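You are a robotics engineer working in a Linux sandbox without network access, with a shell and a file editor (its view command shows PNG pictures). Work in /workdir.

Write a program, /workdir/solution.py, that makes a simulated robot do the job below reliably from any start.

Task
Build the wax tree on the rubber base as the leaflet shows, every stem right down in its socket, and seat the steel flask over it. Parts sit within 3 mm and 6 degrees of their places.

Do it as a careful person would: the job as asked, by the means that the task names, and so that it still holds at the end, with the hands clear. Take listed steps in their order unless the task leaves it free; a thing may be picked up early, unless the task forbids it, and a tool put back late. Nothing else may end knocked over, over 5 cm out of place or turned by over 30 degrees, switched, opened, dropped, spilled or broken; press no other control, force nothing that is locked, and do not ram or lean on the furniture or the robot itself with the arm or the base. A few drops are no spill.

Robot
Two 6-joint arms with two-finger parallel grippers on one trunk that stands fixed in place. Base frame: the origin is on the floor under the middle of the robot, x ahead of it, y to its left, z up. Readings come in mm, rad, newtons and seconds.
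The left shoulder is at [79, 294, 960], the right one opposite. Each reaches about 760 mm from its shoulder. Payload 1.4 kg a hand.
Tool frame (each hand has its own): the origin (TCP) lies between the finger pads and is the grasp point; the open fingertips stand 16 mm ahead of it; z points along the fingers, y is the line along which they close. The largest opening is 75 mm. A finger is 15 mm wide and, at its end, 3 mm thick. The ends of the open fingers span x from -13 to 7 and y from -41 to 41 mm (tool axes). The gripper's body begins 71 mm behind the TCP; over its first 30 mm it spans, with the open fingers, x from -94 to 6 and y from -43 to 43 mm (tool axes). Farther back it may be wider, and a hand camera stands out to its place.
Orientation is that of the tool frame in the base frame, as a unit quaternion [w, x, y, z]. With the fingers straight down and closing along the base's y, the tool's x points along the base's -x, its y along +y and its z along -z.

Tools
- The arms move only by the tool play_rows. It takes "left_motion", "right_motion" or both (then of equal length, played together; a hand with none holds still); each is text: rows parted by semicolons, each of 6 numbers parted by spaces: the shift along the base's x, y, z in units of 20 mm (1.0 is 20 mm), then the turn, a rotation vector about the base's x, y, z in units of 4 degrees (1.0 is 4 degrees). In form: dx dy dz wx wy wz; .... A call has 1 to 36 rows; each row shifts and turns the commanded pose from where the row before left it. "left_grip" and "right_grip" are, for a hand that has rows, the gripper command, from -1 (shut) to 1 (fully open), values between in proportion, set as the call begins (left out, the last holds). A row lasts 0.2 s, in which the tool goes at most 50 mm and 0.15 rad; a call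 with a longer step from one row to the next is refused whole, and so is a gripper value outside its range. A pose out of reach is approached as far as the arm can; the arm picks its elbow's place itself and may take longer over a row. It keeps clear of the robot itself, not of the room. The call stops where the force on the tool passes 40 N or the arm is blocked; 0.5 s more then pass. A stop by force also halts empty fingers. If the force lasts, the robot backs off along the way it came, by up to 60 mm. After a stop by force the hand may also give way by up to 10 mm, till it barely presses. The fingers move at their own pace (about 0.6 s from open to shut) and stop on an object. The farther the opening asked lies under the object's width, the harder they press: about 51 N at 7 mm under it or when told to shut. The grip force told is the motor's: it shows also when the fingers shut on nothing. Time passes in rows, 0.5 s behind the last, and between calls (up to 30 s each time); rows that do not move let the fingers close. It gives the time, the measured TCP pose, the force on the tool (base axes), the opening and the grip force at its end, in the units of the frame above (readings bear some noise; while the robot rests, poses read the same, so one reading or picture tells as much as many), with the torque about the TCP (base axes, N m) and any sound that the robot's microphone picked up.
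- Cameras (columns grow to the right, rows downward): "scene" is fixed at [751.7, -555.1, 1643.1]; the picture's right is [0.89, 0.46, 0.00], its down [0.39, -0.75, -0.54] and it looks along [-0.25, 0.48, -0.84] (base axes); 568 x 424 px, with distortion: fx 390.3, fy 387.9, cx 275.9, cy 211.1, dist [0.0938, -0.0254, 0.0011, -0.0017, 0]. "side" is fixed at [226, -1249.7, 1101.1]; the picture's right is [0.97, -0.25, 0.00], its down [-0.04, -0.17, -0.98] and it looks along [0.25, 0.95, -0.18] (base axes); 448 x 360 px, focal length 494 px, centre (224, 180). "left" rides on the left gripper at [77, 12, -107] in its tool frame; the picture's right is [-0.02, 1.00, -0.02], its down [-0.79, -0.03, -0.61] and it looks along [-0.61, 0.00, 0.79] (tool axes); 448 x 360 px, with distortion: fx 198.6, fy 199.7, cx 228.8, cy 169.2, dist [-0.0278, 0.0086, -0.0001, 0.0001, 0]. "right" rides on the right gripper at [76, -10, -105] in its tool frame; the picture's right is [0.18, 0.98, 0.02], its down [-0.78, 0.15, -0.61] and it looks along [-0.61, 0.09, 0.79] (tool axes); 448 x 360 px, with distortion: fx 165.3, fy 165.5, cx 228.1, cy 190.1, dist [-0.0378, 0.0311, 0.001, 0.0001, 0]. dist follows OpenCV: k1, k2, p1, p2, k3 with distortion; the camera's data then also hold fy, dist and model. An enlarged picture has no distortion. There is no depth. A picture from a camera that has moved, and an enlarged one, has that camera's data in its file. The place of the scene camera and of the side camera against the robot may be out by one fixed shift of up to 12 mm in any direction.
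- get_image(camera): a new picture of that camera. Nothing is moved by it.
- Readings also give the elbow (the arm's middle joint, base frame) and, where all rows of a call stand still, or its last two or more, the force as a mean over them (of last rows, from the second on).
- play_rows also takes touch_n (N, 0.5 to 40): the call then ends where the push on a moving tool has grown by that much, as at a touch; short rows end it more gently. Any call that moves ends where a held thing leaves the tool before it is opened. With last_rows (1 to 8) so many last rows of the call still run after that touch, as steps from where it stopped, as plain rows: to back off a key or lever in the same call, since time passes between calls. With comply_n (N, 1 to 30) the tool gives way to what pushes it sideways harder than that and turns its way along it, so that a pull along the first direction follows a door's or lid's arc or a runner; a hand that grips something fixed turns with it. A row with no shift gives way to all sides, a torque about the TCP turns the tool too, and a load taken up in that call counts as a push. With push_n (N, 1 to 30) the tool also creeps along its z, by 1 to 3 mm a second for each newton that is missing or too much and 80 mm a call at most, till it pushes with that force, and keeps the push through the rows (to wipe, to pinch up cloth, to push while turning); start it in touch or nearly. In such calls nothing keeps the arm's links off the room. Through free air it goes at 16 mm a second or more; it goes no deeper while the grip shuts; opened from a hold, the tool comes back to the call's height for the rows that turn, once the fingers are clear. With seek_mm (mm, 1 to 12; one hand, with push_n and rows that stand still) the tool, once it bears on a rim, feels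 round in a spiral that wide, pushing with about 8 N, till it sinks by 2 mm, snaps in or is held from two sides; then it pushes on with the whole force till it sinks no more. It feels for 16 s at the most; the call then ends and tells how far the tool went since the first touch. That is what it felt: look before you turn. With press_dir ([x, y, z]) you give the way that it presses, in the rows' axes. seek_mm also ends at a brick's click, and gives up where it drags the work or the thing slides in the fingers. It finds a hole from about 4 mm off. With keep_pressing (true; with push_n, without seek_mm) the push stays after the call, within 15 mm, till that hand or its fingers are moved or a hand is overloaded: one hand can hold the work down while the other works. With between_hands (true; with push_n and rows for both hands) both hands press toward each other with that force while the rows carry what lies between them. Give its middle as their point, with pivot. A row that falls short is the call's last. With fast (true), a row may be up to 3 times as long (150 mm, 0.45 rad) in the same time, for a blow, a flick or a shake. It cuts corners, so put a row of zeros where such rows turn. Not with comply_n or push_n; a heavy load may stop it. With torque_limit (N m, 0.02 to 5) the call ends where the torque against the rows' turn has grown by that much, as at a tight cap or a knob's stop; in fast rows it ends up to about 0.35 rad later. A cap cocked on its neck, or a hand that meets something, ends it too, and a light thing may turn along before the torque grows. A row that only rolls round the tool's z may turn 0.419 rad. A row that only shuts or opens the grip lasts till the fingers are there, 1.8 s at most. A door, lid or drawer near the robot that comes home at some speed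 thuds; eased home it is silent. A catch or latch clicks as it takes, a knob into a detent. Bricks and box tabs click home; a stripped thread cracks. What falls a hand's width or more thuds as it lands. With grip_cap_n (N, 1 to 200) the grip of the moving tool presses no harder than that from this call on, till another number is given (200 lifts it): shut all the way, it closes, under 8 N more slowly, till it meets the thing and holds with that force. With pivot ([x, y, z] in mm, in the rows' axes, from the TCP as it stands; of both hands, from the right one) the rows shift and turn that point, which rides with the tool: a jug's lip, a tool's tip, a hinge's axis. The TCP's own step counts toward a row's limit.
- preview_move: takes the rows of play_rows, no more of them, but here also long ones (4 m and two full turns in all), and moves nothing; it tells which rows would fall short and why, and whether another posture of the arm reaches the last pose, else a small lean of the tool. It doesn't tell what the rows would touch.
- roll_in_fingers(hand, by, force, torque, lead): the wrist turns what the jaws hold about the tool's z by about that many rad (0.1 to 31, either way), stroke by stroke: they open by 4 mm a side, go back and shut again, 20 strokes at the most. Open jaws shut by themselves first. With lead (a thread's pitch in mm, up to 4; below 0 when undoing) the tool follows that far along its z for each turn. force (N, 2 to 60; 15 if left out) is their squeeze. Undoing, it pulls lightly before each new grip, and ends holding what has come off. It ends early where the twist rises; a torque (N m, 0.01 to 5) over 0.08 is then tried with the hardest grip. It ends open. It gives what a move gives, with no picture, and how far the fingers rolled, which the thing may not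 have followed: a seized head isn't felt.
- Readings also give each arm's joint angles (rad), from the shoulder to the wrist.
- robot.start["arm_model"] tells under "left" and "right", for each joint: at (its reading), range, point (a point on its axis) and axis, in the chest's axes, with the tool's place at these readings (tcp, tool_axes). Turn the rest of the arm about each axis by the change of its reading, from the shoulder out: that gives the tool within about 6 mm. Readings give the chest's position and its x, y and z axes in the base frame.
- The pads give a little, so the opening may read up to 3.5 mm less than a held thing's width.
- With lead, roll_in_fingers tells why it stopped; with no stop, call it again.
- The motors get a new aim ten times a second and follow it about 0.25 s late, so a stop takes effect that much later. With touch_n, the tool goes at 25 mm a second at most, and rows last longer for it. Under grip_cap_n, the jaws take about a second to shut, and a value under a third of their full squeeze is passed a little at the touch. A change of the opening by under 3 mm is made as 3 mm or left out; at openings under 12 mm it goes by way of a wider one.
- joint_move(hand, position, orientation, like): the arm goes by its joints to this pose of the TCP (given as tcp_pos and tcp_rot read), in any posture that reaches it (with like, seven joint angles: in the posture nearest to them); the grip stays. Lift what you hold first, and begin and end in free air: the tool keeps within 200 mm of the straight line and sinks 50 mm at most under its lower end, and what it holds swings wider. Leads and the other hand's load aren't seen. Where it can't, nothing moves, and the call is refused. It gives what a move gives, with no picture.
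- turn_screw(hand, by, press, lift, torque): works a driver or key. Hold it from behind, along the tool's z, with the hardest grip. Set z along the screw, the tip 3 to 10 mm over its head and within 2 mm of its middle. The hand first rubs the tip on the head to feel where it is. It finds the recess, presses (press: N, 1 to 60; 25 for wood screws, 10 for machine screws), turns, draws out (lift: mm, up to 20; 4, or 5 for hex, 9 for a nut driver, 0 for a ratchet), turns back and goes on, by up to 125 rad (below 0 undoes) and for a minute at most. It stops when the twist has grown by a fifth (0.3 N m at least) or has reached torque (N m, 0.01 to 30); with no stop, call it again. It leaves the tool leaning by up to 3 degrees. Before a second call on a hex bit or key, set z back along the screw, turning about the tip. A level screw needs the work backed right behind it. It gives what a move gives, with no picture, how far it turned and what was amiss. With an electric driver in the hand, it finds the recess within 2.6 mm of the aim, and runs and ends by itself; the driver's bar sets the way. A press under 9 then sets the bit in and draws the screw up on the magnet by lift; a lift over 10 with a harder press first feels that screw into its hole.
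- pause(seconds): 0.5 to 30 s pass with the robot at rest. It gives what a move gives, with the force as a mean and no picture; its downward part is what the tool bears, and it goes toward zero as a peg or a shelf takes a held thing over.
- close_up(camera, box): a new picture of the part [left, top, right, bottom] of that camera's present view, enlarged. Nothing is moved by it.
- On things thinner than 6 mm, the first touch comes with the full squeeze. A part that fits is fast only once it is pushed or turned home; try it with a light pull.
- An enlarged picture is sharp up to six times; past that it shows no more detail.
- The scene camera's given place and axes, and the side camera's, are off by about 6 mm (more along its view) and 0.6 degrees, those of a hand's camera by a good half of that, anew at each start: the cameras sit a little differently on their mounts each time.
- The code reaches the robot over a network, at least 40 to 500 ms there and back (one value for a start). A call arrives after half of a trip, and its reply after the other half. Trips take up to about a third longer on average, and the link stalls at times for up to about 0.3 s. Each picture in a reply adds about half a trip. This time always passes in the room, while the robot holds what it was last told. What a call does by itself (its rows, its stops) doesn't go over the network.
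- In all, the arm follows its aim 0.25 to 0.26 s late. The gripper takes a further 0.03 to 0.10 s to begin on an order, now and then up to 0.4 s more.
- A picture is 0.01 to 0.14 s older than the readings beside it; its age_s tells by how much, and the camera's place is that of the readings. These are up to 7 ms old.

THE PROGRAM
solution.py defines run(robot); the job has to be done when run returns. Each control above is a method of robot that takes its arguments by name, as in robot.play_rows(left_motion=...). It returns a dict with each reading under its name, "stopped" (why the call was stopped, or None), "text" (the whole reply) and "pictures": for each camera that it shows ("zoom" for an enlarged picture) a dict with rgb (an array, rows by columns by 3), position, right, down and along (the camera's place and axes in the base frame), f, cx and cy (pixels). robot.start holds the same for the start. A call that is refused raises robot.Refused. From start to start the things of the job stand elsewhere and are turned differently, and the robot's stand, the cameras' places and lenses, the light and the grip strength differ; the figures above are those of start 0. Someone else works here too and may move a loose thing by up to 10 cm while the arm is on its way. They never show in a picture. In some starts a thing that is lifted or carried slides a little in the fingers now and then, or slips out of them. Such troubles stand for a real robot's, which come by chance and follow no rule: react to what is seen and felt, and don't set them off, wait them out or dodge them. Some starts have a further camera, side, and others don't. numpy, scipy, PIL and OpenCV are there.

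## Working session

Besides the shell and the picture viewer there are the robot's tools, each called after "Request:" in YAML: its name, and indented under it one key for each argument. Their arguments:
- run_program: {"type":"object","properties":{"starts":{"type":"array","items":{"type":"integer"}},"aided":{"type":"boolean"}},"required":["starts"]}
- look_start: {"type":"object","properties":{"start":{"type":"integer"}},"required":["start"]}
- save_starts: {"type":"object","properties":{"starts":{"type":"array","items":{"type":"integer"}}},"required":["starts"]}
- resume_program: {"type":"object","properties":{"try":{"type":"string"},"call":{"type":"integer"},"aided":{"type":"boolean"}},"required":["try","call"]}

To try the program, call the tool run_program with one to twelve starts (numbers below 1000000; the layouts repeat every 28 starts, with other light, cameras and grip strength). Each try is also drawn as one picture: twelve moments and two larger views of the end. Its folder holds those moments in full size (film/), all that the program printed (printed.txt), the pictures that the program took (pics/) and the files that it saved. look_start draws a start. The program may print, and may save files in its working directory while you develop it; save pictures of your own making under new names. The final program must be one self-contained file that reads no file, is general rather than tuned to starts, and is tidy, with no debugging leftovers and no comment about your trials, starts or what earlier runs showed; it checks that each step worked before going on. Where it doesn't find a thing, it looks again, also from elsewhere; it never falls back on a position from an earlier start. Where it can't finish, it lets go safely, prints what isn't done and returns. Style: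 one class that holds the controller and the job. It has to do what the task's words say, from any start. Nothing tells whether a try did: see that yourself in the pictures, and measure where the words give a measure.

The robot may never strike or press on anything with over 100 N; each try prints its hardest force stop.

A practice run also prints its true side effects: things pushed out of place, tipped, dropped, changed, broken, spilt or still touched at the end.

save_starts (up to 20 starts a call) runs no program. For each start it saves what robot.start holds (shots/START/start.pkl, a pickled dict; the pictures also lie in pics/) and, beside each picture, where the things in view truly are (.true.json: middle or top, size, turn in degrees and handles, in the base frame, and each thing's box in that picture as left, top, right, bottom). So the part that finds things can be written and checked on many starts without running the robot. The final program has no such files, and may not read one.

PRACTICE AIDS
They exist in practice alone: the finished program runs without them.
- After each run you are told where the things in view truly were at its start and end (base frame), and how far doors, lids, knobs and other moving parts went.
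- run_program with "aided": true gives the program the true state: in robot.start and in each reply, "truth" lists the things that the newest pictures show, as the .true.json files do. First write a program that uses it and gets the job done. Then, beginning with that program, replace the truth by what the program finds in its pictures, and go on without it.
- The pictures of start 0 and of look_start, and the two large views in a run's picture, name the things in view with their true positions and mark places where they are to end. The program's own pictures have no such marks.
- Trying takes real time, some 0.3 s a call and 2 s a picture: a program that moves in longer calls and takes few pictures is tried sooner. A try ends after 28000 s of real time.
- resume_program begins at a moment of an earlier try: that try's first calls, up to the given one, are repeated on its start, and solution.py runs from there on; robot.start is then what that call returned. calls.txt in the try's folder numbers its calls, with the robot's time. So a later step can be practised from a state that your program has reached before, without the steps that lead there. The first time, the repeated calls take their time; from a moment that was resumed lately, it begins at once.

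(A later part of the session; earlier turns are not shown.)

```bash
cd /workdir && cat src/h_hand.py
```

```text
    # ------------------------------------------------------------ taking and letting go

    def travel(self, arm, q):
        path = self.route(arm, q, self.body(arm.other))
        if path is None:
            raise RuntimeError(f"no clear way for the {arm.name} arm")
        arm.free_trim = arm.trim
        self.follow(arm, path)

    def arrive(self, arm, poses, focus, watched, across):
        """Takes a hand to the first of the poses that it will work in, and posts the other hand to watch.

        watched lists parts and where they will be.
        """
        postures = joints(arm, np.array(poses))
        path = self.route(arm, postures[0])
        if path is None:
            raise RuntimeError(f"no clear way for the {arm.name} arm")
        scenery = self.scenery_round(focus) + self.arm_scenery(arm, postures[-1], 2.5) + [prop(thing.kind.shape, T) for thing, T in watched if thing is arm.load]
        groups = [nearest_few(apply(T, thing.kind.studs), focus) for thing, T in watched]
        self.take_post(arm.other, focus, across, 190, bulk(arm, np.vstack([path[::3], postures]), 0, arm.width), groups, scenery)
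        self.travel(arm, postures[0])

    def observe(self, arm, thing, marks=()):
        """Looks at a part with both hands' cameras, and at the parts that mark its seat.

        One of those has to show, and so has the part, unless it goes out of sight on its way into the seat.
        """
        seen, proof = np.zeros(len(marks) + 1, bool), 0
        for camera in (arm.camera, arm.other.camera):
            thing.proof = 0
            seen |= self.look(camera, [*marks, thing])
            proof += thing.proof
        entering = marks and arm.load and self.misfit(thing, thing.bound_for).height < thing.bound_for.depth
        hidden = entering and not seen[-1] and all(self.shown(watcher.camera, thing) < 0.5 for watcher in self.arms)
        lacking = [thing] * (proof < 0 or not (seen[-1] or hidden)) + list(marks[-1:]) * (not seen[:-1].any())
        if lacking:
            self.doubted += lacking
            raise RuntimeError(f"the {lacking[0].kind.name} is not where it was")

    def make_up(self, arm, share):
        """Aims from now on so as to make up for a share of what the joints have missed."""
        arm.trim = np.clip(arm.trim + share * (arm.goal - arm.q), -arm.errors[0] - 0.13, -arm.errors[0] + 0.13)

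    def come_again(self, arm, T, run_up):
        """Backs off and comes to T anew, so that the joints stop as they did the last time."""
        q = joints(arm, T)
        self.follow(arm, [*straight_path(arm, tool_at(arm, arm.goal), tool_at(arm, q + run_up), 4), *np.linspace(q + run_up, q, 8)])
        self.note_arrival(arm, q + run_up)  # DEV

    def back_out(self, arm):
        """Leaves a tight place by the way that was noted for it."""
        way, arm.way_out = arm.way_out, None
        if way is not None:
            self.slide(arm, shift(way) @ tool_at(arm, arm.goal), 3 + np.linalg.norm(way) / 40)

    def dock(self, arm, thing, grip):
        """Brings open fingers round a part. Gives how far they are off the grip, between the pads.

        For a rough grip they are lined up over the part and then lowered.
        """
        def off_by(height):
            self.unsettle(thing, 0.5)
            self.observe(arm, thing)
            miss = difference(shift(height * Z) @ self.world(thing) @ grip.T @ shift(10 * Z), arm.T @ shift(10 * Z))
            log(f"  dock [{self.robot.n}]", height, miss[:3].round(1), (miss[3:] / DEG).round(), "F", arm.force.round())  # DEV
            return miss

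        tolerance = np.r_[np.array([1.3, 1.8, 1.3]) * max(thing.kind.catch, 1 if grip.width else 1.6), np.full(3, 0.1 if grip.rough else 0.06)]
        if np.any(np.abs(off_by(0) + STANDOFF * np.eye(6)[2]) > [20, 20, 20, 0.3, 0.3, 0.3]) or not self.has_room(arm, thing, grip):
            raise RuntimeError(f"the {thing.kind.name} lies otherwise than it seemed")
        hover, back = (9, Z) if grip.rough else (0, -arm.T[:3, 2])
        run_up, unloaded = run_up_for(arm, self.world(thing) @ grip.T, 12 * back), arm.force
        arm.way_out = STANDOFF * back
        self.make_up(arm, 1)
        trim, up = arm.trim, np.r_[arm.T[2, :3], 0, 0, 0]
        for attempt in range(10):
            self.come_again(arm, shift(hover * Z) @ self.world(thing) @ grip.T, run_up)
            miss, push = off_by(hover), (arm.force - unloaded) @ back
            if np.all(np.abs(miss - up * np.clip(up @ miss, -hover / 4, hover / 4)) < tolerance * (1 + 0.12 * attempt + (push > 6))):
                if hover:
                    self.slide(arm, shift(-(hover + grip.press + up @ miss) * Z) @ tool_at(arm, arm.goal), 2)
                    miss = off_by(0)
                if not hover or np.all(np.abs(miss - up * np.clip(up @ miss, -grip.press, 0)) < tolerance * [2, 1.6, 2 + grip.press, 2, 2, 2]):
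                    return miss
                if up @ miss > 7:
                    break
            elif push > 8 or np.linalg.norm(arm.motion[:3, :6] @ (arm.trim - trim)) > 18:
                break
            else:
                self.make_up(arm, 0.7)
        raise RuntimeError(f"the {arm.name} hand does not get round the {thing.kind.name}")

    def grasp(self, arm, thing, grip):
        """Shuts a hand that stands off a part on it."""
        miss, arm.grip = self.dock(arm, thing, grip), grip
        self.follow(arm, 4 * [arm.goal], **{f"{arm.name}_grip": -1.0, "grip_cap_n": thing.kind.squeeze})
        log("  closed", arm.width, self.reply[f"{arm.name}_gripper_force"])  # DEV
        if not 0.35 * grip.width < arm.width < grip.width + (1.5 if thing.kind is SPRUE else 7):
            self.doubted.append(thing)
            self.release(arm)
            raise RuntimeError(f"the {arm.name} hand did not get hold of the {thing.kind.name}")
        self.assume(thing, arm, inverse(nudge(grip.T @ shift(10 * Z), miss * [1, 0, 1, 0, 1, 0]) @ shift(-10 * Z)), spread(0.3, grip.rough * np.array([4, 10, 4])))
        arm.load, thing.seat, thing.seated, thing.handled = thing, None, False, True
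        self.unsettle(thing, 3)

    def approach(self, arm, thing, grip, lift):
        """Brings a hand to where it stands off a part, and the other hand to watch."""
        T = self.world(thing) @ grip.T
        log("PICK" if grip.width else "DRAW", thing.kind.name, self.middle(thing).round(), arm.name, round(grip.width, 1), inverse(grip.T)[:3, 2:].T.ravel().round(1), "pitch", round(np.arcsin(min(-T[2, 2], 1)) / DEG), *[lift.round()] * (not grip.width))  # DEV
        self.set_opening(arm, grip.width + grip.opening)
        sight = T[:3, :3] @ unit(arm.mount[:3, 3])
        self.arrive(arm, [T @ shift(-STANDOFF * Z), shift(lift) @ T, T], apply(T, 10 * Z), [(thing, self.world(thing))], skew(sight))
        if thing.parent is self.bench and thing.kind not in (BASE, FLASK):
            self.check_turn(thing)

    def draw(self, thing, arm, hook, pull):
        """Draws a lying ring over the bench with the fingertips, and looks where it has got to."""
        self.approach(arm, thing, hook, pull)
        thing.handled = True
        self.dock(arm, thing, hook)
        self.slide(arm, shift(pull) @ tool_at(arm, arm.goal), 3)
        log("  drawn", (arm.T[:3, 3] - tool_at(arm, arm.goal)[:3, 3]).round(1), arm.force.round())  # DEV
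        self.back_out(arm)
        self.lose(thing)
        self.search(thing.kind)

    def pick(self, arm, thing, grip):
        lift = self.lift_for(thing)
        self.approach(arm, thing, grip, lift)
        self.grasp(arm, thing, grip)
        arm.way_out = lift
        self.back_out(arm)
        self.observe(arm, thing)
        self.make_up(arm, 0.8)
        log("  in hand", (difference(grip.T, inverse(thing.T)) * [1, 1, 1, 57, 57, 57]).round(1))  # DEV

    def hand_over(self, giver, offer, grip):
        taker, thing = giver.other, giver.load
        log("PASS", *self.note, grip.width, inverse(grip.T)[:3, 2:].T.ravel().round(1))  # DEV
        self.set_opening(taker, grip.width + grip.opening)
        self.arrive(giver, [tool_at(giver, offer)], apply(tool_at(giver, offer), 10 * Z), [], Z)
        self.observe(giver, thing)
        self.travel(taker, joints(taker, self.world(thing) @ grip.T @ shift(-STANDOFF * Z)))
        self.grasp(taker, thing, grip)
        taker.way_out = None
        self.release(giver)
        self.observe(taker, thing)
        log("  in hand", (difference(grip.T, inverse(thing.T)) * [1, 1, 1, 57, 57, 57]).round(1))  # DEV

    def release(self, arm):
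        """Opens a hand and draws it back."""
        self.relax(arm)
        self.follow(arm, [arm.goal])
        arm.load, arm.way_out = None, -STANDOFF * arm.T[:3, 2]
        self.set_opening(arm, arm.width + min(arm.grip.opening, OPEN_TO_LEAVE))
        self.back_out(arm)

    def set_down(self, arm, seat, twin):
        """Lays what a hand holds on the bench."""
        thing, T = arm.load, self.bench.T @ seat.T @ twin
        log("SET", thing.kind.name, T[:3, 3], arm.name)  # DEV
        self.arrive(arm, [shift(height * Z) @ T @ inverse(thing.T) for height in (25, 0)], T[:3, 3], [(thing, T)], Z)
        self.observe(arm, thing)
        for camera in (arm.camera, arm.other.camera):
            self.get_bearings(camera, 2)
        self.make_up(arm, 1)
        arm.way_out = 30 * Z
        self.slide(arm, shift(-3 * Z) @ T @ inverse(thing.T), 2.5)
        self.assume(thing, self.bench, seat.T, thing.kind.rests[0].doubt / 9)
        thing.rest, thing.seat, thing.seated = thing.kind.rests[0], seat, thing is self.base
        self.release(arm)
        self.observe(arm, thing)

    def put_aside(self, arm):
        """Lets what a hand holds go just over a free place of the bench, however it may come to lie."""
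        thing, body = arm.load, self.body(arm)
        low = min(self.surface(thing)[:, 2].min(), hand_studs(body)[..., 2].min() - 3) - self.bench.T[2, 3]
        middle = self.middle(thing) * [1, 1, 0]
        poses = np.array([shift(spot + (2 - low) * Z) @ turn(yaw * Z) @ shift(-middle) @ arm.T
                          for spot in self.free_spots(thing, 8) for yaw in np.arange(0, 360, 15) * DEG])
        costs = self.grip_costs(arm, poses, arm.width, 0, 25 * Z, OPEN_TO_LEAVE, self.obstacles())
        log("ASIDE", thing.kind.name, costs.min())  # DEV
        if costs.min() == np.inf:
            self.travel(arm, arm.home)
            raise RuntimeError(f"no place to put the {thing.kind.name}")
        T = poses[self.vary(costs).argmin()]
        self.arrive(arm, [shift(25 * Z) @ T, T], T[:3, 3], [], Z)
        self.slide(arm, T, 3)
        self.lose(thing)
        self.release(arm)

    # ------------------------------------------------------------ fitting

    def misfit(self, thing, seat):
        """How far a part's tip is beside and above its place in a seat, and by how much the part leans and is twisted."""
        tip = shift(thing.kind.tip)
        miss = min((difference(self.world(seat.parent) @ seat.T @ twin @ tip, self.world(thing) @ tip) for twin in thing.kind.twins),
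                   key=lambda miss: abs(miss[5]))
        return Record(aside=np.hypot(*miss[:2]), height=miss[2], lean=np.hypot(*miss[3:5]), twist=abs(miss[5]),
                      all=miss,  # DEV
                      )

    def sits_well(self, thing, grace=0):
        """Whether a part is right down in its seat and not twisted by more than a few degrees."""
        miss = self.misfit(thing, thing.seat)
        return miss.aside < 2.8 and miss.height < 2.5 and (thing.kind is FLASK or miss.twist < (3 + max(self.failures, grace)) * DEG)

    def check_fit(self, arm, thing, seat, touched):
        hubs = [hub for hub in self.things if hub.kind is HUB and hub.seated]
        self.unsettle(thing, touched)
        self.unsettle(seat.parent, touched)
        self.observe(arm, thing, (hubs or [self.base]) * (thing.kind is HUB) + [seat.parent])
        self.note_fit(arm, thing, seat)  # DEV
        return self.misfit(thing, seat)

    def insert(self, arm, seat, twin):
        """Brings what a hand holds over a seat and down into it. Lets go only once it is seen to be in."""
        thing, kind = arm.load, arm.load.kind
        log("INSERT", kind.name, arm.name, (self.world(seat.parent) @ seat.T)[:3, 2])  # DEV

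        def tool(height):
            return self.world(seat.parent) @ seat.T @ twin @ shift(height * Z) @ inverse(thing.T)

        mouth = tool(seat.depth) @ thing.T
        focus, axis = apply(mouth, kind.tip), mouth[:3, 2]
        across = unit(np.cross(axis, (tool(seat.depth) @ arm.mount)[:3, 3] - focus))
        self.arrive(arm, [tool(seat.clear + 22), tool(0), tool(seat.depth)], focus, [(thing, mouth), (seat.parent, self.world(seat.parent))], across)
        self.check_fit(arm, thing, seat, 0.5)
        self.make_up(arm, 1)
        height, run_up = seat.clear + 2, run_up_for(arm, tool(seat.depth), 12 * axis)
        for attempt in range(18):
            arm.way_out = (seat.clear + 22 - height) * axis
            self.come_again(arm, tool(height), run_up)
            miss = self.check_fit(arm, thing, seat, 0.2)
            if height > seat.depth + 2 and miss.aside < 4:
                height = max(height - 28, seat.depth + 2)
            elif miss.aside < kind.catch * (0.8 + 0.03 * attempt) and miss.lean < 3 * DEG:
                if self.push_home(arm, seat, tool):
                    break
                continue
            self.make_up(arm, 0.6)
        else:
            seat.parent.checked = False
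            raise RuntimeError(f"the {kind.name} does not go in")
        self.attach(thing, seat.parent)
        thing.seat, thing.checked = seat, False
        self.release(arm)
        self.check_fit(arm, thing, seat, 2)
        thing.seated = self.sits_well(thing)
        if not thing.seated:
            raise RuntimeError(f"the {kind.name} sits badly")

    def push_home(self, arm, seat, tool):
        """Pushes a part that hovers over its seat down, circling where it catches. Draws it out again if that fails or the seat gives way."""
        thing, place = arm.load, self.world(seat)
        axis, miss, stuck, stalls = place[:3, 2], self.misfit(thing, seat), False, 0
        aim = seat.depth - 5.5
        T = shift((aim - miss.height) * axis) @ tool_at(arm, arm.goal)
        while stalls < 3 and max(miss.aside, gap(place, self.world(seat))[0] - 1) < 1.5 + thing.kind.catch:
            arm.way_out = (seat.clear + 22 - aim) * axis
            self.slide(arm, T, 1.8 if aim > seat.depth - 12 else 3)
            if stuck:
                self.wiggle(arm, self.world(thing), 1.5 + 0.7 * stalls, (1 if thing.kind in TIERS else 4 + 1.5 * stalls) * DEG)
            before, miss = miss, self.check_fit(arm, thing, seat, 1 + stuck)
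            if aim < 0 and miss.height < 1.5 + 0.4 * stalls:
                return True
            stuck = miss.height > max(aim + 2.5, 1.5)
            stalls += stuck and miss.height > before.height - 1.5
            aim = max(miss.height - (3.5 + stalls if stuck else 5 if miss.height > seat.depth - 4.5 else 20), -2 - stalls)
            T = tool(aim)
        self.slide(arm, shift((seat.depth + 5 - aim) * axis) @ T, 3)
        return False
```

```bash
cd /workdir && cat src/i_plan.py
```

```text
    # ------------------------------------------------------------ choosing grips and places

    def vary(self, costs):
        """Costs, upset the more the more steps have just failed, so that the next try differs."""
        return costs + min(self.failures, 4) * (2 * self.random.random() + self.random.random(np.shape(costs)))

    def grip_costs(self, arm, tools, widths, cost, lift, opening, obstacles, held=False, wary=False):
        """Adds what it costs to have the tool at each pose, to come or go with open fingers and to lift.

        A grip that is held already may do with smaller margins. A wary hand keeps out of
        room that has not been seen to be free, unless looking again and again has not helped.
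        """
        stages = joints(arm, np.array([tools, tools @ shift(-STANDOFF * Z), shift(lift) @ tools]))
        spare, deepest = leeway(arm, stages).min(0), 5 + 15 * max(self.failures - 1, 0) if wary else np.inf
        cost = cost + np.where(spare > 0.02 - 0.06 * held, 0.25 / np.maximum(spare, 0.02), np.inf)
        for q, weight in zip(stages, (10, 5, 3)):
            live = np.isfinite(cost)
            if live.any():
                spans = [np.broadcast_to(span, live.shape)[live] for span in (widths, widths + opening)]
                room, dip = self.clearance(bulk(arm, q[live], *spans), obstacles)
                cost[live] += np.where((room > 1 - 1.5 * held) & (dip < deepest), weight / np.clip(room, 1, 25), np.inf) + np.sqrt(dip)
        return cost

    def has_room(self, arm, thing, grip):
        q = joints(arm, self.world(thing) @ grip.T)
        return leeway(arm, q) > -0.05 and self.clearance(bulk(arm, q, grip.width, grip.width + grip.opening), self.obstacles(thing))[0][0] > -0.5

    def lift_for(self, thing):
        return 30 * Z if thing.parent is self.bench else (thing.seat.clear + 20) * self.world(thing)[:3, 2]

    def taking_costs(self, arm, thing, T, lift=30 * Z):
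        kind = thing.kind
        return self.grip_costs(arm, T @ kind.twins[:, None] @ kind.grips.T, kind.grips.width, own_costs(kind), lift, kind.grips.opening,
                               self.obstacles(thing), wary=True)

    def fitting_costs(self, arm, seat, tree=(), held=False):
        """What each twin of each grip, or of the grip that is held, costs at a seat. The hand's camera has to see a ring's stem."""
        kind, T = seat.kind, self.world(seat.parent) @ seat.T
        grips = Record(T=inverse(arm.load.T)[None], width=arm.width, rough=arm.grip.rough) if held else kind.grips
        tools, ousted = T @ kind.twins[:, None] @ grips.T, [thing for thing in self.things if thing.seat is seat or thing.kind is kind is BASE]
        obstacles = self.obstacles(*ousted) + [apply(item.T, studs(item.shape, 5)) for item in tree]
        if seat.parent is self.bench:
            return self.grip_costs(arm, tools, grips.width, 0, 25 * Z, OPEN_TO_LEAVE, obstacles, held)
        cost = self.grip_costs(arm, tools, grips.width, np.where(grips.rough, np.inf, 0), (seat.clear + 22) * T[:3, 2], OPEN_TO_LEAVE, obstacles, held)
        live = np.isfinite(cost)
        if kind in TIERS and live.any():
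            marks = apply(T, kind.tip + seat.depth * Z + np.array([(0, y, z) for y in (-4, 4) for z in (2, 9)]))
            tree = tree or [item for item in self.scenery() if item.owner and item.owner.seat and item.owner not in ousted]
            cost[live] += 10 * (1 - visible_share(marks, (tools[live] @ arm.mount)[:, :3, 3], tree))
        return cost

    def ways_to_fit(self, thing, T, lift, fitting):
        """For each seat, given its fitting costs: the cheapest way to get a part there from T, as (cost, arm, grip)."""
        kind, ways = thing.kind, [[] for _ in fitting]
        for arm in self.arms:
            taking = self.vary(self.taking_costs(arm, thing, T, lift))
            best = taking.min(0)
            passed = [k for k in np.argsort(best + 5 * ~kind.grips.rough)[[0, 1, 2, 4, 7, 11, 16]] if kind in TIERS and best[k] < np.inf]
            passing = [passing_table(arm, kind, k) for k in passed]
            for costs, found in zip(fitting, ways):
                onward = np.minimum(costs[arm], RELAY_COST)
                onward[passed] = np.minimum(onward[passed], [PASSING_COST + (table + costs[arm.other]).min() for table in passing])
                found.append(((taking + onward).min(), arm, cheapest(kind, kind.grips, taking + onward)))
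        return [min(found, key=lambda way: way[0]) for found in ways]

    def seat_costs(self, seat):
        return {arm: self.fitting_costs(arm, seat).min(0) for arm in self.arms}

    def meeting(self, giver, onward):
        """The cheapest way to pass on what a hand holds: (cost, the giver's posture, the taker's grip)."""
        taker, thing = giver.other, giver.load
        costs = self.vary(passing_costs(giver, thing.kind, thing.T, giver.width, min(giver.grip.opening, OPEN_TO_LEAVE)) + onward)
        offers = np.tile(np.eye(4), (20000, 1, 1))
        offers[:, :3, :3] = Rotation.random(len(offers), self.random).as_matrix()
        offers[:, :3, 3] = self.random.uniform([280, -150, 80], [520, 150, 320], (len(offers), 3)) + self.bench.T[:3, 3]
        giving = joints(giver, np.array([offers, offers @ shift(-STANDOFF * Z)]))
        live = leeway(giver, giving).min(0) > 0.25
        offers, giving, obstacles, best = offers[live], giving[:, live], self.obstacles(), (np.inf, None, None)
        for _ in range(min(6, np.isfinite(costs).sum())):
            cost, grip = costs.min(), cheapest(thing.kind, thing.kind.grips, costs)
            costs.flat[costs.argmin()] = np.inf
            taking = joints(taker, np.array([offers @ thing.T @ grip.T @ shift(-back * Z) for back in (0, STANDOFF)]))
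            spare = np.minimum(leeway(taker, taking), leeway(giver, giving)).min(0)
            effort = 0.3 / np.maximum(spare, 0.01) + 0.08 * np.abs(giving[0] - giver.goal).sum(1)
            for n in np.argsort(effort)[:min(25, (spare > 0.1).sum())]:
                bodies = bulk(giver, giving[:, n], 0, giver.width), bulk(taker, taking[:, n], 0, 30)
                rooms, dips = np.hstack([self.clearance(body, obstacles) for body in bodies])
                least = min(rooms.min() - 15, arms_distance(*bodies).min())
                total = PASSING_COST + cost + effort[n] + 15 / np.clip(least, 1e-3, 30) + dips.max() / 25
                if least > 3 and total < best[0]:
                    best = total, giving[0, n], grip
                    self.note = round(cost, 1), round(least), offers[n, :3, 3].round()  # DEV
        return best

    def room_for(self, thing):
        """For each cell of the bench, how far it is from all but a part and the bare top."""
        free = (self.bare > 1).astype(np.uint8)
        for points in self.obstacles(thing):
            free[cells(points)] = 0
        return CELL * cv2.distanceTransform(free, cv2.DIST_L2, 5)

    def way_to_draw(self, thing):
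        """The cheapest way to draw a lying ring nearer and into the open: (cost, arm, hook, pull)."""
        kind, T, room, obstacles, best = thing.kind, self.world(thing), self.room_for(thing), self.obstacles(thing), (np.inf,)
        tools = T @ kind.twins[:, None] @ hooks(kind).T
        for arm, angle in itertools.product(self.arms, range(0, 360, 15)):
            pulls, costs = apply(turn(angle * DEG * Z), np.outer(range(0, 76, 15), X)), 0
            rooms = np.minimum(room[cells(T[:3, 3] + pulls)], 60)
            bother = 0.4 * np.maximum(np.linalg.norm((T[:3, 3] + pulls - arm.foot)[:, :2], axis=1) - EASY_REACH, 0) - 0.3 * rooms
            for k in range(1, len(pulls)):
                if rooms[k] < min(rooms[0] - 3, 20) or bother[k:].min() >= bother[0]:
                    break
                costs = np.maximum(costs, self.grip_costs(arm, tools, 0, hooks(kind).cost, pulls[k], 0, obstacles, wary=True))
                if k > 1 and bother[k] < bother[0]:
                    total = self.vary(2 * costs + bother[k])
                    best = min(best, (total.min(), arm, cheapest(kind, hooks(kind), total), pulls[k]), key=lambda way: way[0])
        return best

    def free_spots(self, thing, count):
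        """Places on the bare bench with room for a part, well apart, the handiest for both arms first."""
        room = self.room_for(thing) - min(thing.kind.shape.radius, 57)
        cost = np.where(room > 8, np.linalg.norm(BENCH_GRID - HANDY_PLACE, axis=-1) - 2 * np.minimum(room, 45), np.inf)
        spots = []
        while len(spots) < count and cost.min() < np.inf:
            spots.append(BENCH_GRID.reshape(-1, 3)[cost.argmin()])
            cost[np.linalg.norm(BENCH_GRID - spots[-1], axis=-1) < 40] = np.inf
        return spots

    def bench_seat(self, kind, spot, yaw):
        return make_seat(kind, self.bench, shift(spot) @ turn(yaw * Z) @ kind.rests[0].T, 0)

    def relay(self, arm, seat):
        """Sets a part down where it can be taken anew with a grip that suits its seat."""
        thing, fitting, best = arm.load, [self.seat_costs(seat)], (np.inf,)
        for spot, yaw in itertools.product(self.free_spots(thing, 5), range(0, 360 if thing.kind in TIERS else 90, 30)):
            place = self.bench_seat(thing.kind, spot, yaw * DEG)
            costs = self.fitting_costs(arm, place, held=True)
            if costs.min() < np.inf:
                cost = costs.min() + self.ways_to_fit(thing, self.bench.T @ place.T, 30 * Z, fitting)[0][0]
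                best = min(best, (cost, place, thing.kind.twins[costs.argmin()]), key=lambda way: way[0])
        if best[0] < np.inf:
            self.set_down(arm, *best[1:])
        else:
            self.put_aside(arm)

    def site_cost(self, site):
        """How hard it would be to build the tree on a base at a site."""
        base = Record(parent=self.bench, T=site.T)
        sprue = sprue_seat(base)
        hubs = [hub_seat(sprue, tier) for tier in range(len(TIERS))]
        tree = [prop(seat.kind.shape, self.world(seat)) for seat in (site, sprue, hubs[0])]
        self.base.found = False
        costs = [min(40, *[(self.fitting_costs(arm, seat, tree[:parts]) + own_costs(seat.kind)).min() for arm in self.arms])
                 for seat, parts in [(flask_seat(base), 1), (hubs[0], 2)] + [(seat, 3) for seat in ring_seats(hubs[0], TIERS[0])]]
        self.base.found = True
        self.note = costs  # DEV
        return sum(costs)
```

```bash
cd /workdir && cat src/j_job.py; cat dev/debug.py dev/x6.py
```

```text
    # ------------------------------------------------------------ finding the parts

    def go_home(self, arm):
        if np.any(arm.goal != arm.home):
            if self.route(arm, arm.home, self.body(arm.other)) is None:
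                self.arrive(arm, [tool_at(arm, arm.home)], self.bench.T[:3, 3] + HANDY_PLACE, [], Z)
            self.travel(arm, arm.home)

    def tour(self, thorough):
        """Searches the bench with the hands' cameras from several places; unless thorough, only till all parts are found."""
        for (aside, slant), (arm, side) in itertools.product(((300, 0.3), (50, 0.8)), zip(self.arms, (1, -1))):
            if not arm.load and (thorough or len(self.known()) < len(self.things)):
                ahead = np.mean([HANDY_PLACE] + [self.middle(thing) for thing in self.known()], axis=0)[0]
                with contextlib.suppress(RuntimeError):
                    self.take_post(arm, self.bench.T[:3, 3] + [ahead, side * aside, 0], unit(np.array([-0.25, side * slant, 1])), 330)
                    self.scan(arm.camera)
                    self.go_home(arm)

    def survey(self):
        """Gets to know the arms, the parts and the free room on the bench."""
        self.scan(self.fixed_cameras[0])
        for arm in self.arms:
            if not arm.friction.any():
                self.look_at_fingers(arm.camera, arm)
                self.scan(arm.camera)
                self.set_opening(arm, 20)
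                self.look_at_fingers(arm.camera, arm)
                self.measure_friction(arm)
        self.scan(self.fixed_cameras[0])
        self.tour(True)
        self.surveyed = True
        log("missing", [thing.kind.name for thing in self.things if not thing.found], "unsure", [thing.kind.name for thing in self.known() if not thing.sure])  # DEV

    def search(self, kind):
        """Looks for a missing part from where the hands are, then with all cameras and from other places."""
        log("SEARCH", kind.name)  # DEV
        for arm in self.arms:
            if self.missing(kind):
                self.scan(arm.camera)
        for arm in self.arms * bool(self.missing(kind)):
            with contextlib.suppress(RuntimeError):
                self.go_home(arm)
        for camera in self.fixed_cameras + [arm.camera for arm in self.arms]:
            if self.missing(kind):
                self.scan(camera)
        if self.missing(kind):
            self.tour(False)
        for thing in self.missing(kind):
            thing.handled, self.mistakes = True, []

    def arms_for(self, thing):
        """The arms in the order in which they suit a close look at a part."""
        return sorted(self.arms, key=lambda arm: (bool(arm.load), np.linalg.norm(arm.foot - self.middle(thing))))

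    def inspect(self, thing):
        """Takes a close look at a part and at the room round it."""
        arm = self.arms_for(thing)[0]
        self.go_home(arm.other)
        self.take_post(arm, self.middle(thing), unit(Z + self.random.normal(0, 0.4, 3)), 230)
        thing.checked = True
        log("INSPECT", thing.kind.name)  # DEV
        if not self.look(arm.camera, [thing])[0]:
            self.lose(thing)
        self.scan(arm.camera)

    def find_base(self):
        """Finds where the base is and how it is turned."""
        if not self.base.found:
            self.search(BASE)
        for arm in self.arms_for(self.base) * self.base.found:
            tree = self.carried_by(self.base)
            self.go_home(arm.other)
            self.take_post(arm, self.middle(self.base), unit(Z - 0.6 * X * bool(tree)), 230 if tree else 190)
            if tree:
                self.check_turn(self.base)
            if self.look(arm.camera, [self.base] + tree)[0] if tree else self.read_hole(arm.camera):
                self.base.checked = True
                return
        self.lose(self.base)
        raise RuntimeError("the base is not to be seen")

    def check_tree(self, things):
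        """Looks at parts of the tree from several sides, and notes whether they still sit well.

        One that does not show where nothing hides it is missing.
        """
        sightings, misses = np.zeros((2, len(things)))
        self.unsettle(self.base, 2)
        for arm in [arm for arm in self.arms * 4 if not arm.load][:4]:
            due = list(itertools.compress(things, sightings < 2))
            if due:
                focus = np.mean([self.middle(thing) for thing in due], axis=0)
                self.take_post(arm, focus, unit(Z + self.random.normal(0, 0.5, 3)), 170, None,
                               [nearest_few(self.surface(thing), self.middle(thing) + 30 * Z) for thing in due], self.scenery_round(focus))
                seen = self.look(arm.camera, [*{thing.parent: 0 for thing in things}, *things])[-len(things):]
                sightings += seen
                misses += ~seen & [self.shown(arm.camera, thing) > 0.6 for thing in things]
        for thing, seen, missed in zip(things, sightings, misses):
            thing.checked = True
            log("  tree", thing.kind.name, seen, missed, (self.misfit(thing, thing.seat).all * [1, 1, 1, 57, 57, 57]).round(1))  # DEV
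            if seen:
                thing.seated = self.sits_well(thing, 2 * thing.seated) or bool(self.carried_by(thing))
            elif (missed > 1 or not thing.seated) and not self.carried_by(thing):
                self.lose(thing)

    # ------------------------------------------------------------ the job

    def occupant(self, seat):
        return next((thing for thing in self.things if thing.seat is seat and thing.seated), None)

    def steps(self):
        """The leaflet's steps, each as the seats that it fills."""
        yield [sprue_seat(self.base)]
        sprue = self.occupant(sprue_seat(self.base))
        for tier, kind in enumerate(TIERS):
            yield [hub_seat(sprue, tier)]
            yield ring_seats(self.occupant(hub_seat(sprue, tier)), kind)
        yield [flask_seat(self.base)]

    def open_seats(self):
        """What is left of the first step that is not done."""
        return next(filter(None, ([seat for seat in seats if not self.occupant(seat)] for seats in self.steps())), [])

    def choose_site(self):
        """A place for the base where the hands get at all sides of the tree, or None if they do where it is."""
        sites = [self.bench_seat(BASE, spot, yaw * DEG) for spot in self.free_spots(self.base, 6) for yaw in range(0, 90, 15)]
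        costs = [self.site_cost(make_seat(BASE, self.bench, self.base.T, 0)) - 5] + [self.site_cost(site) for site in sites]
        log("site", self.base.T[:2, 3].round(), round(costs[0] + 5), round(min(costs[1:], default=0)))  # DEV
        return ([None] + sites)[np.argmin(costs)]

    def fetch(self, seats):
        """Picks up a part for one of some seats, the hardest seat first."""
        kind = seats[0].kind
        things = [thing for thing in self.known() if thing.kind is kind and not thing.seated]
        things = [thing for thing in things if thing.seat in seats] or things
        if not things:
            self.search(kind)
            raise RuntimeError(f"a {kind.name} was missing")
        fitting = [self.seat_costs(seat) for seat in seats]
        ways = [self.ways_to_fit(thing, self.world(thing), self.lift_for(thing), fitting) for thing in things]
        costs = np.minimum([[way[0] for way in row] for row in ways], 1000)
        log("costs", costs.min(1).round(), costs.min(0).round())  # DEV
        i, j = min(zip(*linear_sum_assignment(costs)), key=lambda pair: costs[pair] - 2 * min(50, *map(np.min, fitting[pair[1]].values())))
        thing, (cost, arm, grip) = things[i], ways[i][j]
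        if cost < np.inf:
            thing.bound_for = seats[j]
            self.pick(arm, thing, grip)
        elif not thing.checked:
            self.inspect(thing)
        elif kind in TIERS and abs(self.world(thing)[2, 1]) > 0.9 and (way := self.way_to_draw(thing))[0] < np.inf:
            self.draw(thing, *way[1:])
        else:
            self.inspect(thing)
            raise RuntimeError(f"no hand can take the {kind.name}")

    def deliver(self, arm):
        """Takes what a hand holds a step nearer to its seat: into it, into the other hand or to a better place."""
        kind, seat = arm.load.kind, arm.load.bound_for
        onward = self.seat_costs(seat)[arm.other]
        direct = self.vary(self.fitting_costs(arm, seat, held=True))
        passing = self.meeting(arm, onward) if kind in TIERS and direct.min() > PASSING_COST + onward.min() + 4 else (np.inf,)
        log("  direct", direct.min().round(1), "passing", round(passing[0], 1))  # DEV
        if min(direct.min(), passing[0]) > RELAY_COST + 10:
            self.relay(arm, seat)
        elif passing[0] < direct.min():
            self.hand_over(arm, *passing[1:])
        elif seat.parent is self.bench:
            self.set_down(arm, seat, kind.twins[direct.argmin()])
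        else:
            self.insert(arm, seat, kind.twins[direct.argmin()])

    def recover(self):
        """After a step has failed: gets the hands clear, and finds out what has become of the parts in question."""
        known = self.known()
        for arm in self.arms:
            if arm.way_out is not None:
                arm.trim = arm.free_trim
                self.back_out(arm)
        for arm in self.arms:
            if arm.load and not self.find_in_hand(arm):
                if arm.width < 0.35 * arm.grip.width:
                    self.lose(arm.load)
                else:
                    self.put_aside(arm)
        while self.doubted:
            thing = self.doubted[-1]
            if thing.found and thing.parent is self.bench:
                self.lose(thing)
            elif thing.found and thing.parent in self.things:
                self.find_base()
                self.check_tree([thing])
            self.doubted.pop()
        for kind in {thing.kind for thing in known if not thing.found}:
            self.search(kind)

    def next_step(self):
        carrier, seats = next((arm for arm in self.arms if arm.load), None), self.open_seats()
        unchecked = [thing for thing in self.things if thing.kind in TIERS and thing.seated and not thing.checked]
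        if not self.surveyed:
            self.survey()
        elif not self.base.checked:
            self.find_base()
        elif carrier and (carrier.load is self.base or carrier.load.bound_for in seats):
            self.deliver(carrier)
        elif carrier:
            self.put_aside(carrier)
        elif unchecked and seats[0].kind not in TIERS:
            self.find_base()
            self.check_tree(unchecked)
        elif self.base.seated or self.carried_by(self.base) or not (site := self.choose_site()):
            self.fetch(seats)
        else:
            self.fetch([site])

    def build(self):
        """Works through the leaflet till it is done, or till step after step has brought nothing."""
        most = idle = 0
        while self.open_seats() and idle < 30:
            self.checkpoint()  # DEV
            try:
                if self.troubled:
                    self.recover()
                self.troubled = False
                self.next_step()
            except (RuntimeError, self.robot.Refused) as trouble:
                log(f"TROUBLE [{self.robot.n}]", trouble)  # DEV
                self.troubled, self.failures = str(trouble), self.failures + 1
            done = sum(thing.seated for thing in self.things)
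            idle, self.failures = (0, 0) if done > most else (idle + 1, self.failures)
            most = max(most, done)

    def finish(self):
        """Puts down what is still held, takes the hands clear and tells how far the job got."""
        for arm in self.arms * 3:
            with contextlib.suppress(RuntimeError, self.robot.Refused):
                self.back_out(arm)
                if arm.load:
                    self.put_aside(arm)
                self.go_home(arm)
        left = [thing.kind.name for thing in self.things[1:] if not thing.seated]
        print(f"Not done ({self.troubled or 'no headway'}). Not in place: {', '.join(left)}." if left else "The tree is built and the flask is seated.")


def run(robot):
    builder = WaxTreeBuilder(robot)
    try:
        builder.build()
    finally:
        builder.finish()

# ================= DEV harness
import pickle, time, traceback, os
np.set_printoptions(precision=2, suppress=True, linewidth=220)
SAVE = False
MAXFAIL = 4
import io, zlib, base64
def shared():
    S = {}
    for k in set(PARTS):
        S[k.name] = k
        for i, r in enumerate(k.rests+k.falls): S[k.name, i] = r
    return S
def seat_table(things):
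    return [sprue_seat(things[0]), flask_seat(things[0])]+[hub_seat(things[2], i) for i in range(3)]+[x for h in things[3:6] for k in TIERS for x in ring_seats(h, k)]
def dump_state(b):
    ids = {id(v): k for k, v in shared().items()}; ids.update({id(a.lookouts): 'none' for a in b.arms}); ids[id(Record)] = 'Record'; f = io.BytesIO()
    class P(pickle.Pickler):
        def persistent_id(_, o): return ids.get(id(o))
    P(f).dump(({k: v for k, v in vars(b).items() if k not in ('robot', 'film', 'meas', 'arr', 'cases', 'last_fit', 'pending')}, seat_table(b.things))); return zlib.compress(f.getvalue())
def load_state(b, data):
    S = shared() | {'none': None, 'Record': Record}; L = [a.lookouts for a in b.arms]
    class U(pickle.Unpickler):
        def persistent_load(_, k): return S[k]
    V, old = U(io.BytesIO(zlib.decompress(data))).load(); fresh = b.frames; vars(b).update(V); new = dict(zip(old, seat_table(b.things)))
    for f, g in zip(b.frames, fresh):
        for k, v in vars(g).items(): vars(f).setdefault(k, v)
    for t in b.things:
        if not hasattr(t, 'witness'): t.witness, t.sure = np.zeros(3), t.found
    b.surveyed = V.get('surveyed', True)
    for a, l in zip(b.arms, L): a.lookouts = l; vars(a).setdefault('free_trim', a.trim)
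    for t in b.things:
        for k in ('seat', 'bound_for'):
            if getattr(t, k, None) in new: setattr(t, k, new[getattr(t, k)])
LOG = open('log.txt', 'w')
def log(*a): print(*a, file=LOG, flush=True)
def draw(view, fits, k=1):
    im = cv2.resize((255*(view.rgb[..., ::-1]/255)**.75).astype(np.uint8), None, fx=k, fy=k, interpolation=cv2.INTER_CUBIC)
    for f in fits:
        if f is None: continue
        for p, g, o in zip(pixels(view, apply(f.T, f.edge.local)), f.good, f.edge.outline):
            cv2.circle(im, tuple(np.round((p+.5)*k-.5).astype(int).tolist()), 0 if g else 1, ((0, 255, 255) if o else (255, 255, 0)) if g else (255, 0, 255), -1)
    return im
class Tap:
    def __init__(s, robot): s.r = robot; s.start = globals().get('START', robot.start); s.Refused = robot.Refused; s.n = 0; s.tape = []; s.wait = 0
    def __getattr__(s, name):
        def call(**k):
            s.n += 1; t = time.time()
            try: r = getattr(s.r, name)(**k)
            except s.Refused as e:
                s.tape.append((name, k, str(e))); log(f'[{s.n}] refused', name, e); raise
            finally: s.wait += time.time()-t
            s.tape.append((name, k, {a: ({c: {x: y for x, y in p.items() if x != 'rgb'} for c, p in b.items()} if a == 'pictures' else b) for a, b in r.items() if a != 'text'}))
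            if r.get('stopped') or 'out of reach' in r['text'] or 'sound' in r['text'] or 'heard' in r['text']: log(f'[{s.n}] !!', [l for l in r['text'].split('\n') if not l.startswith(('left_', 'right_', 'chest', 'clock'))])
            return r
        return call
class Dbg(WaxTreeBuilder):
    def __init__(s, robot):
        s.film = {}; s.meas = []; s.arr = []; s.cases = []; super().__init__(robot)
    def checkpoint(s):
        os.makedirs('ck', exist_ok=True); open(f'ck/{s.robot.n}.pkl', 'wb').write(dump_state(s)); log(f'  ck [{s.robot.n}]')
        if s.failures > MAXFAIL: raise KeyError('gave up')
    def note_fit(s, arm, thing, seat):
        m = s.misfit(thing, seat).all; log(f'  fit [{s.robot.n}]', m[:3].round(1), (m[3:]/DEG).round(1), 'F', np.round(s.reply[arm.name+'_ft_force']), 'lag', difference(tool_at(arm, arm.goal), arm.T)[:3].round(1))
    def note_arrival(s, arm, start): s.pending = (arm, start)
    def observe(s, arm, *things):
        r = super().observe(arm, *things)
        if getattr(s, 'pending', None):
            a, st = s.pending; s.pending = None; s.arr.append(dict(n=s.robot.n, arm=a.name, start=st, goal=a.goal, trim=a.trim, lead=a.lead, read=a.read, q=a.q, err=a.errors.copy(), J=a.motion[:, :6]))
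        return r
    def keep(s, view, tag):
        view.fits = getattr(view, 'fits', [])+[s.last_fit]; view.tags = getattr(view, 'tags', [])+[tag]
        s.film[view.n] = (view.camera.name+' '+' '.join(view.tags), cv2.imencode('.jpg', draw(view, view.fits), [1, 88])[1].tobytes())
    def photograph(s, *a, **k):
        v = super().photograph(*a, **k); v.n = s.robot.n; return v
    def track(s, view, thing):
        s.quiet = True; s.tries = 0
        if SAVE:
            g, J = s.relation(thing, view.camera); m = s.middle(thing); eye = s.world(view.camera)
            s.cases.append((view.n, view.camera.name, thing.kind.name, g, J@s.doubt@J.T, eye, m, [(i.shape.points, i.shape.faces, i.T, i.colour, i.middle, i.radius) for i in s.scenery(view.camera) if i.owner is not thing and occluders([i], eye, m, thing.kind.shape.radius+5)]))
        ok = super().track(view, thing); s.quiet = False; s.report(view, thing, thing.kind, ok); return ok
    def measure(s, view, frame, kind, *a, **k):
        ok = super().measure(view, frame, kind, *a, **k)
        if getattr(s, 'quiet', 0): s.tries += 1
        else: s.tries = 1; s.report(view, frame, kind, ok)
        return ok
    def report(s, view, frame, kind, ok):
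        f = s.last_fit; name = getattr(kind, 'name', 'fingers')[:6]
        if ok: s.meas.append((view.n, view.camera.name, name, f.T, f.info, {a.name: a.read for a in s.arms}, frame.parent is s.bench, s.world(frame), getattr(frame, 'name', '')))
        t = f'{name} '+(f'q{f.quality:.2f} n{f.support} s{f.stem.sum()}/{len(f.stem)} m{f.twist@np.linalg.solve(s.last_doubt, f.twist):.0f}' if f else '-')+('*'*(s.tries-1) if ok else ' NO')
        log(f'      [{view.n}] {view.camera.name} {t}', np.r_[f.twist[:3], f.twist[3:]/DEG].round(1) if f else ''); s.keep(view, t)
    def identify(s, view, kind, places):
        ok = super().identify(view, kind, places); f = s.last_fit
        log(f'    [{view.n}] identify', view.camera.name, kind.name, places[0].round(), f and round(f.quality, 2), ok)
        if not hasattr(view, 'fits'): s.keep(view, f'?{kind.name[:6]} {f and round(f.quality, 2)}')
        return ok
def run(robot):
    tap = Tap(robot); t0 = time.time(); b = Dbg(tap)
    try: main(b)
    except Exception: log(traceback.format_exc()); print(traceback.format_exc().strip().split('\n')[-1])
    finally:
        if 'truth' in robot.start:
            for c in ('left', 'right', 'scene'): tap.get_image(camera=c)
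        print('seated', sum(t.seated for t in b.things[1:]), f'calls {tap.n} time {time.time()-t0:.0f} wait {tap.wait:.0f}')
        pickle.dump(b.film, open('film.pkl', 'wb')); pickle.dump(b.cases, open('cases.pkl', 'wb')); pickle.dump(b.arr, open('arr.pkl', 'wb')); pickle.dump(b.meas, open('meas.pkl', 'wb')); pickle.dump((tap.start, tap.tape), open('tape.pkl', 'wb'))
def main(b):
    try: b.build()
    finally: b.finish()
```

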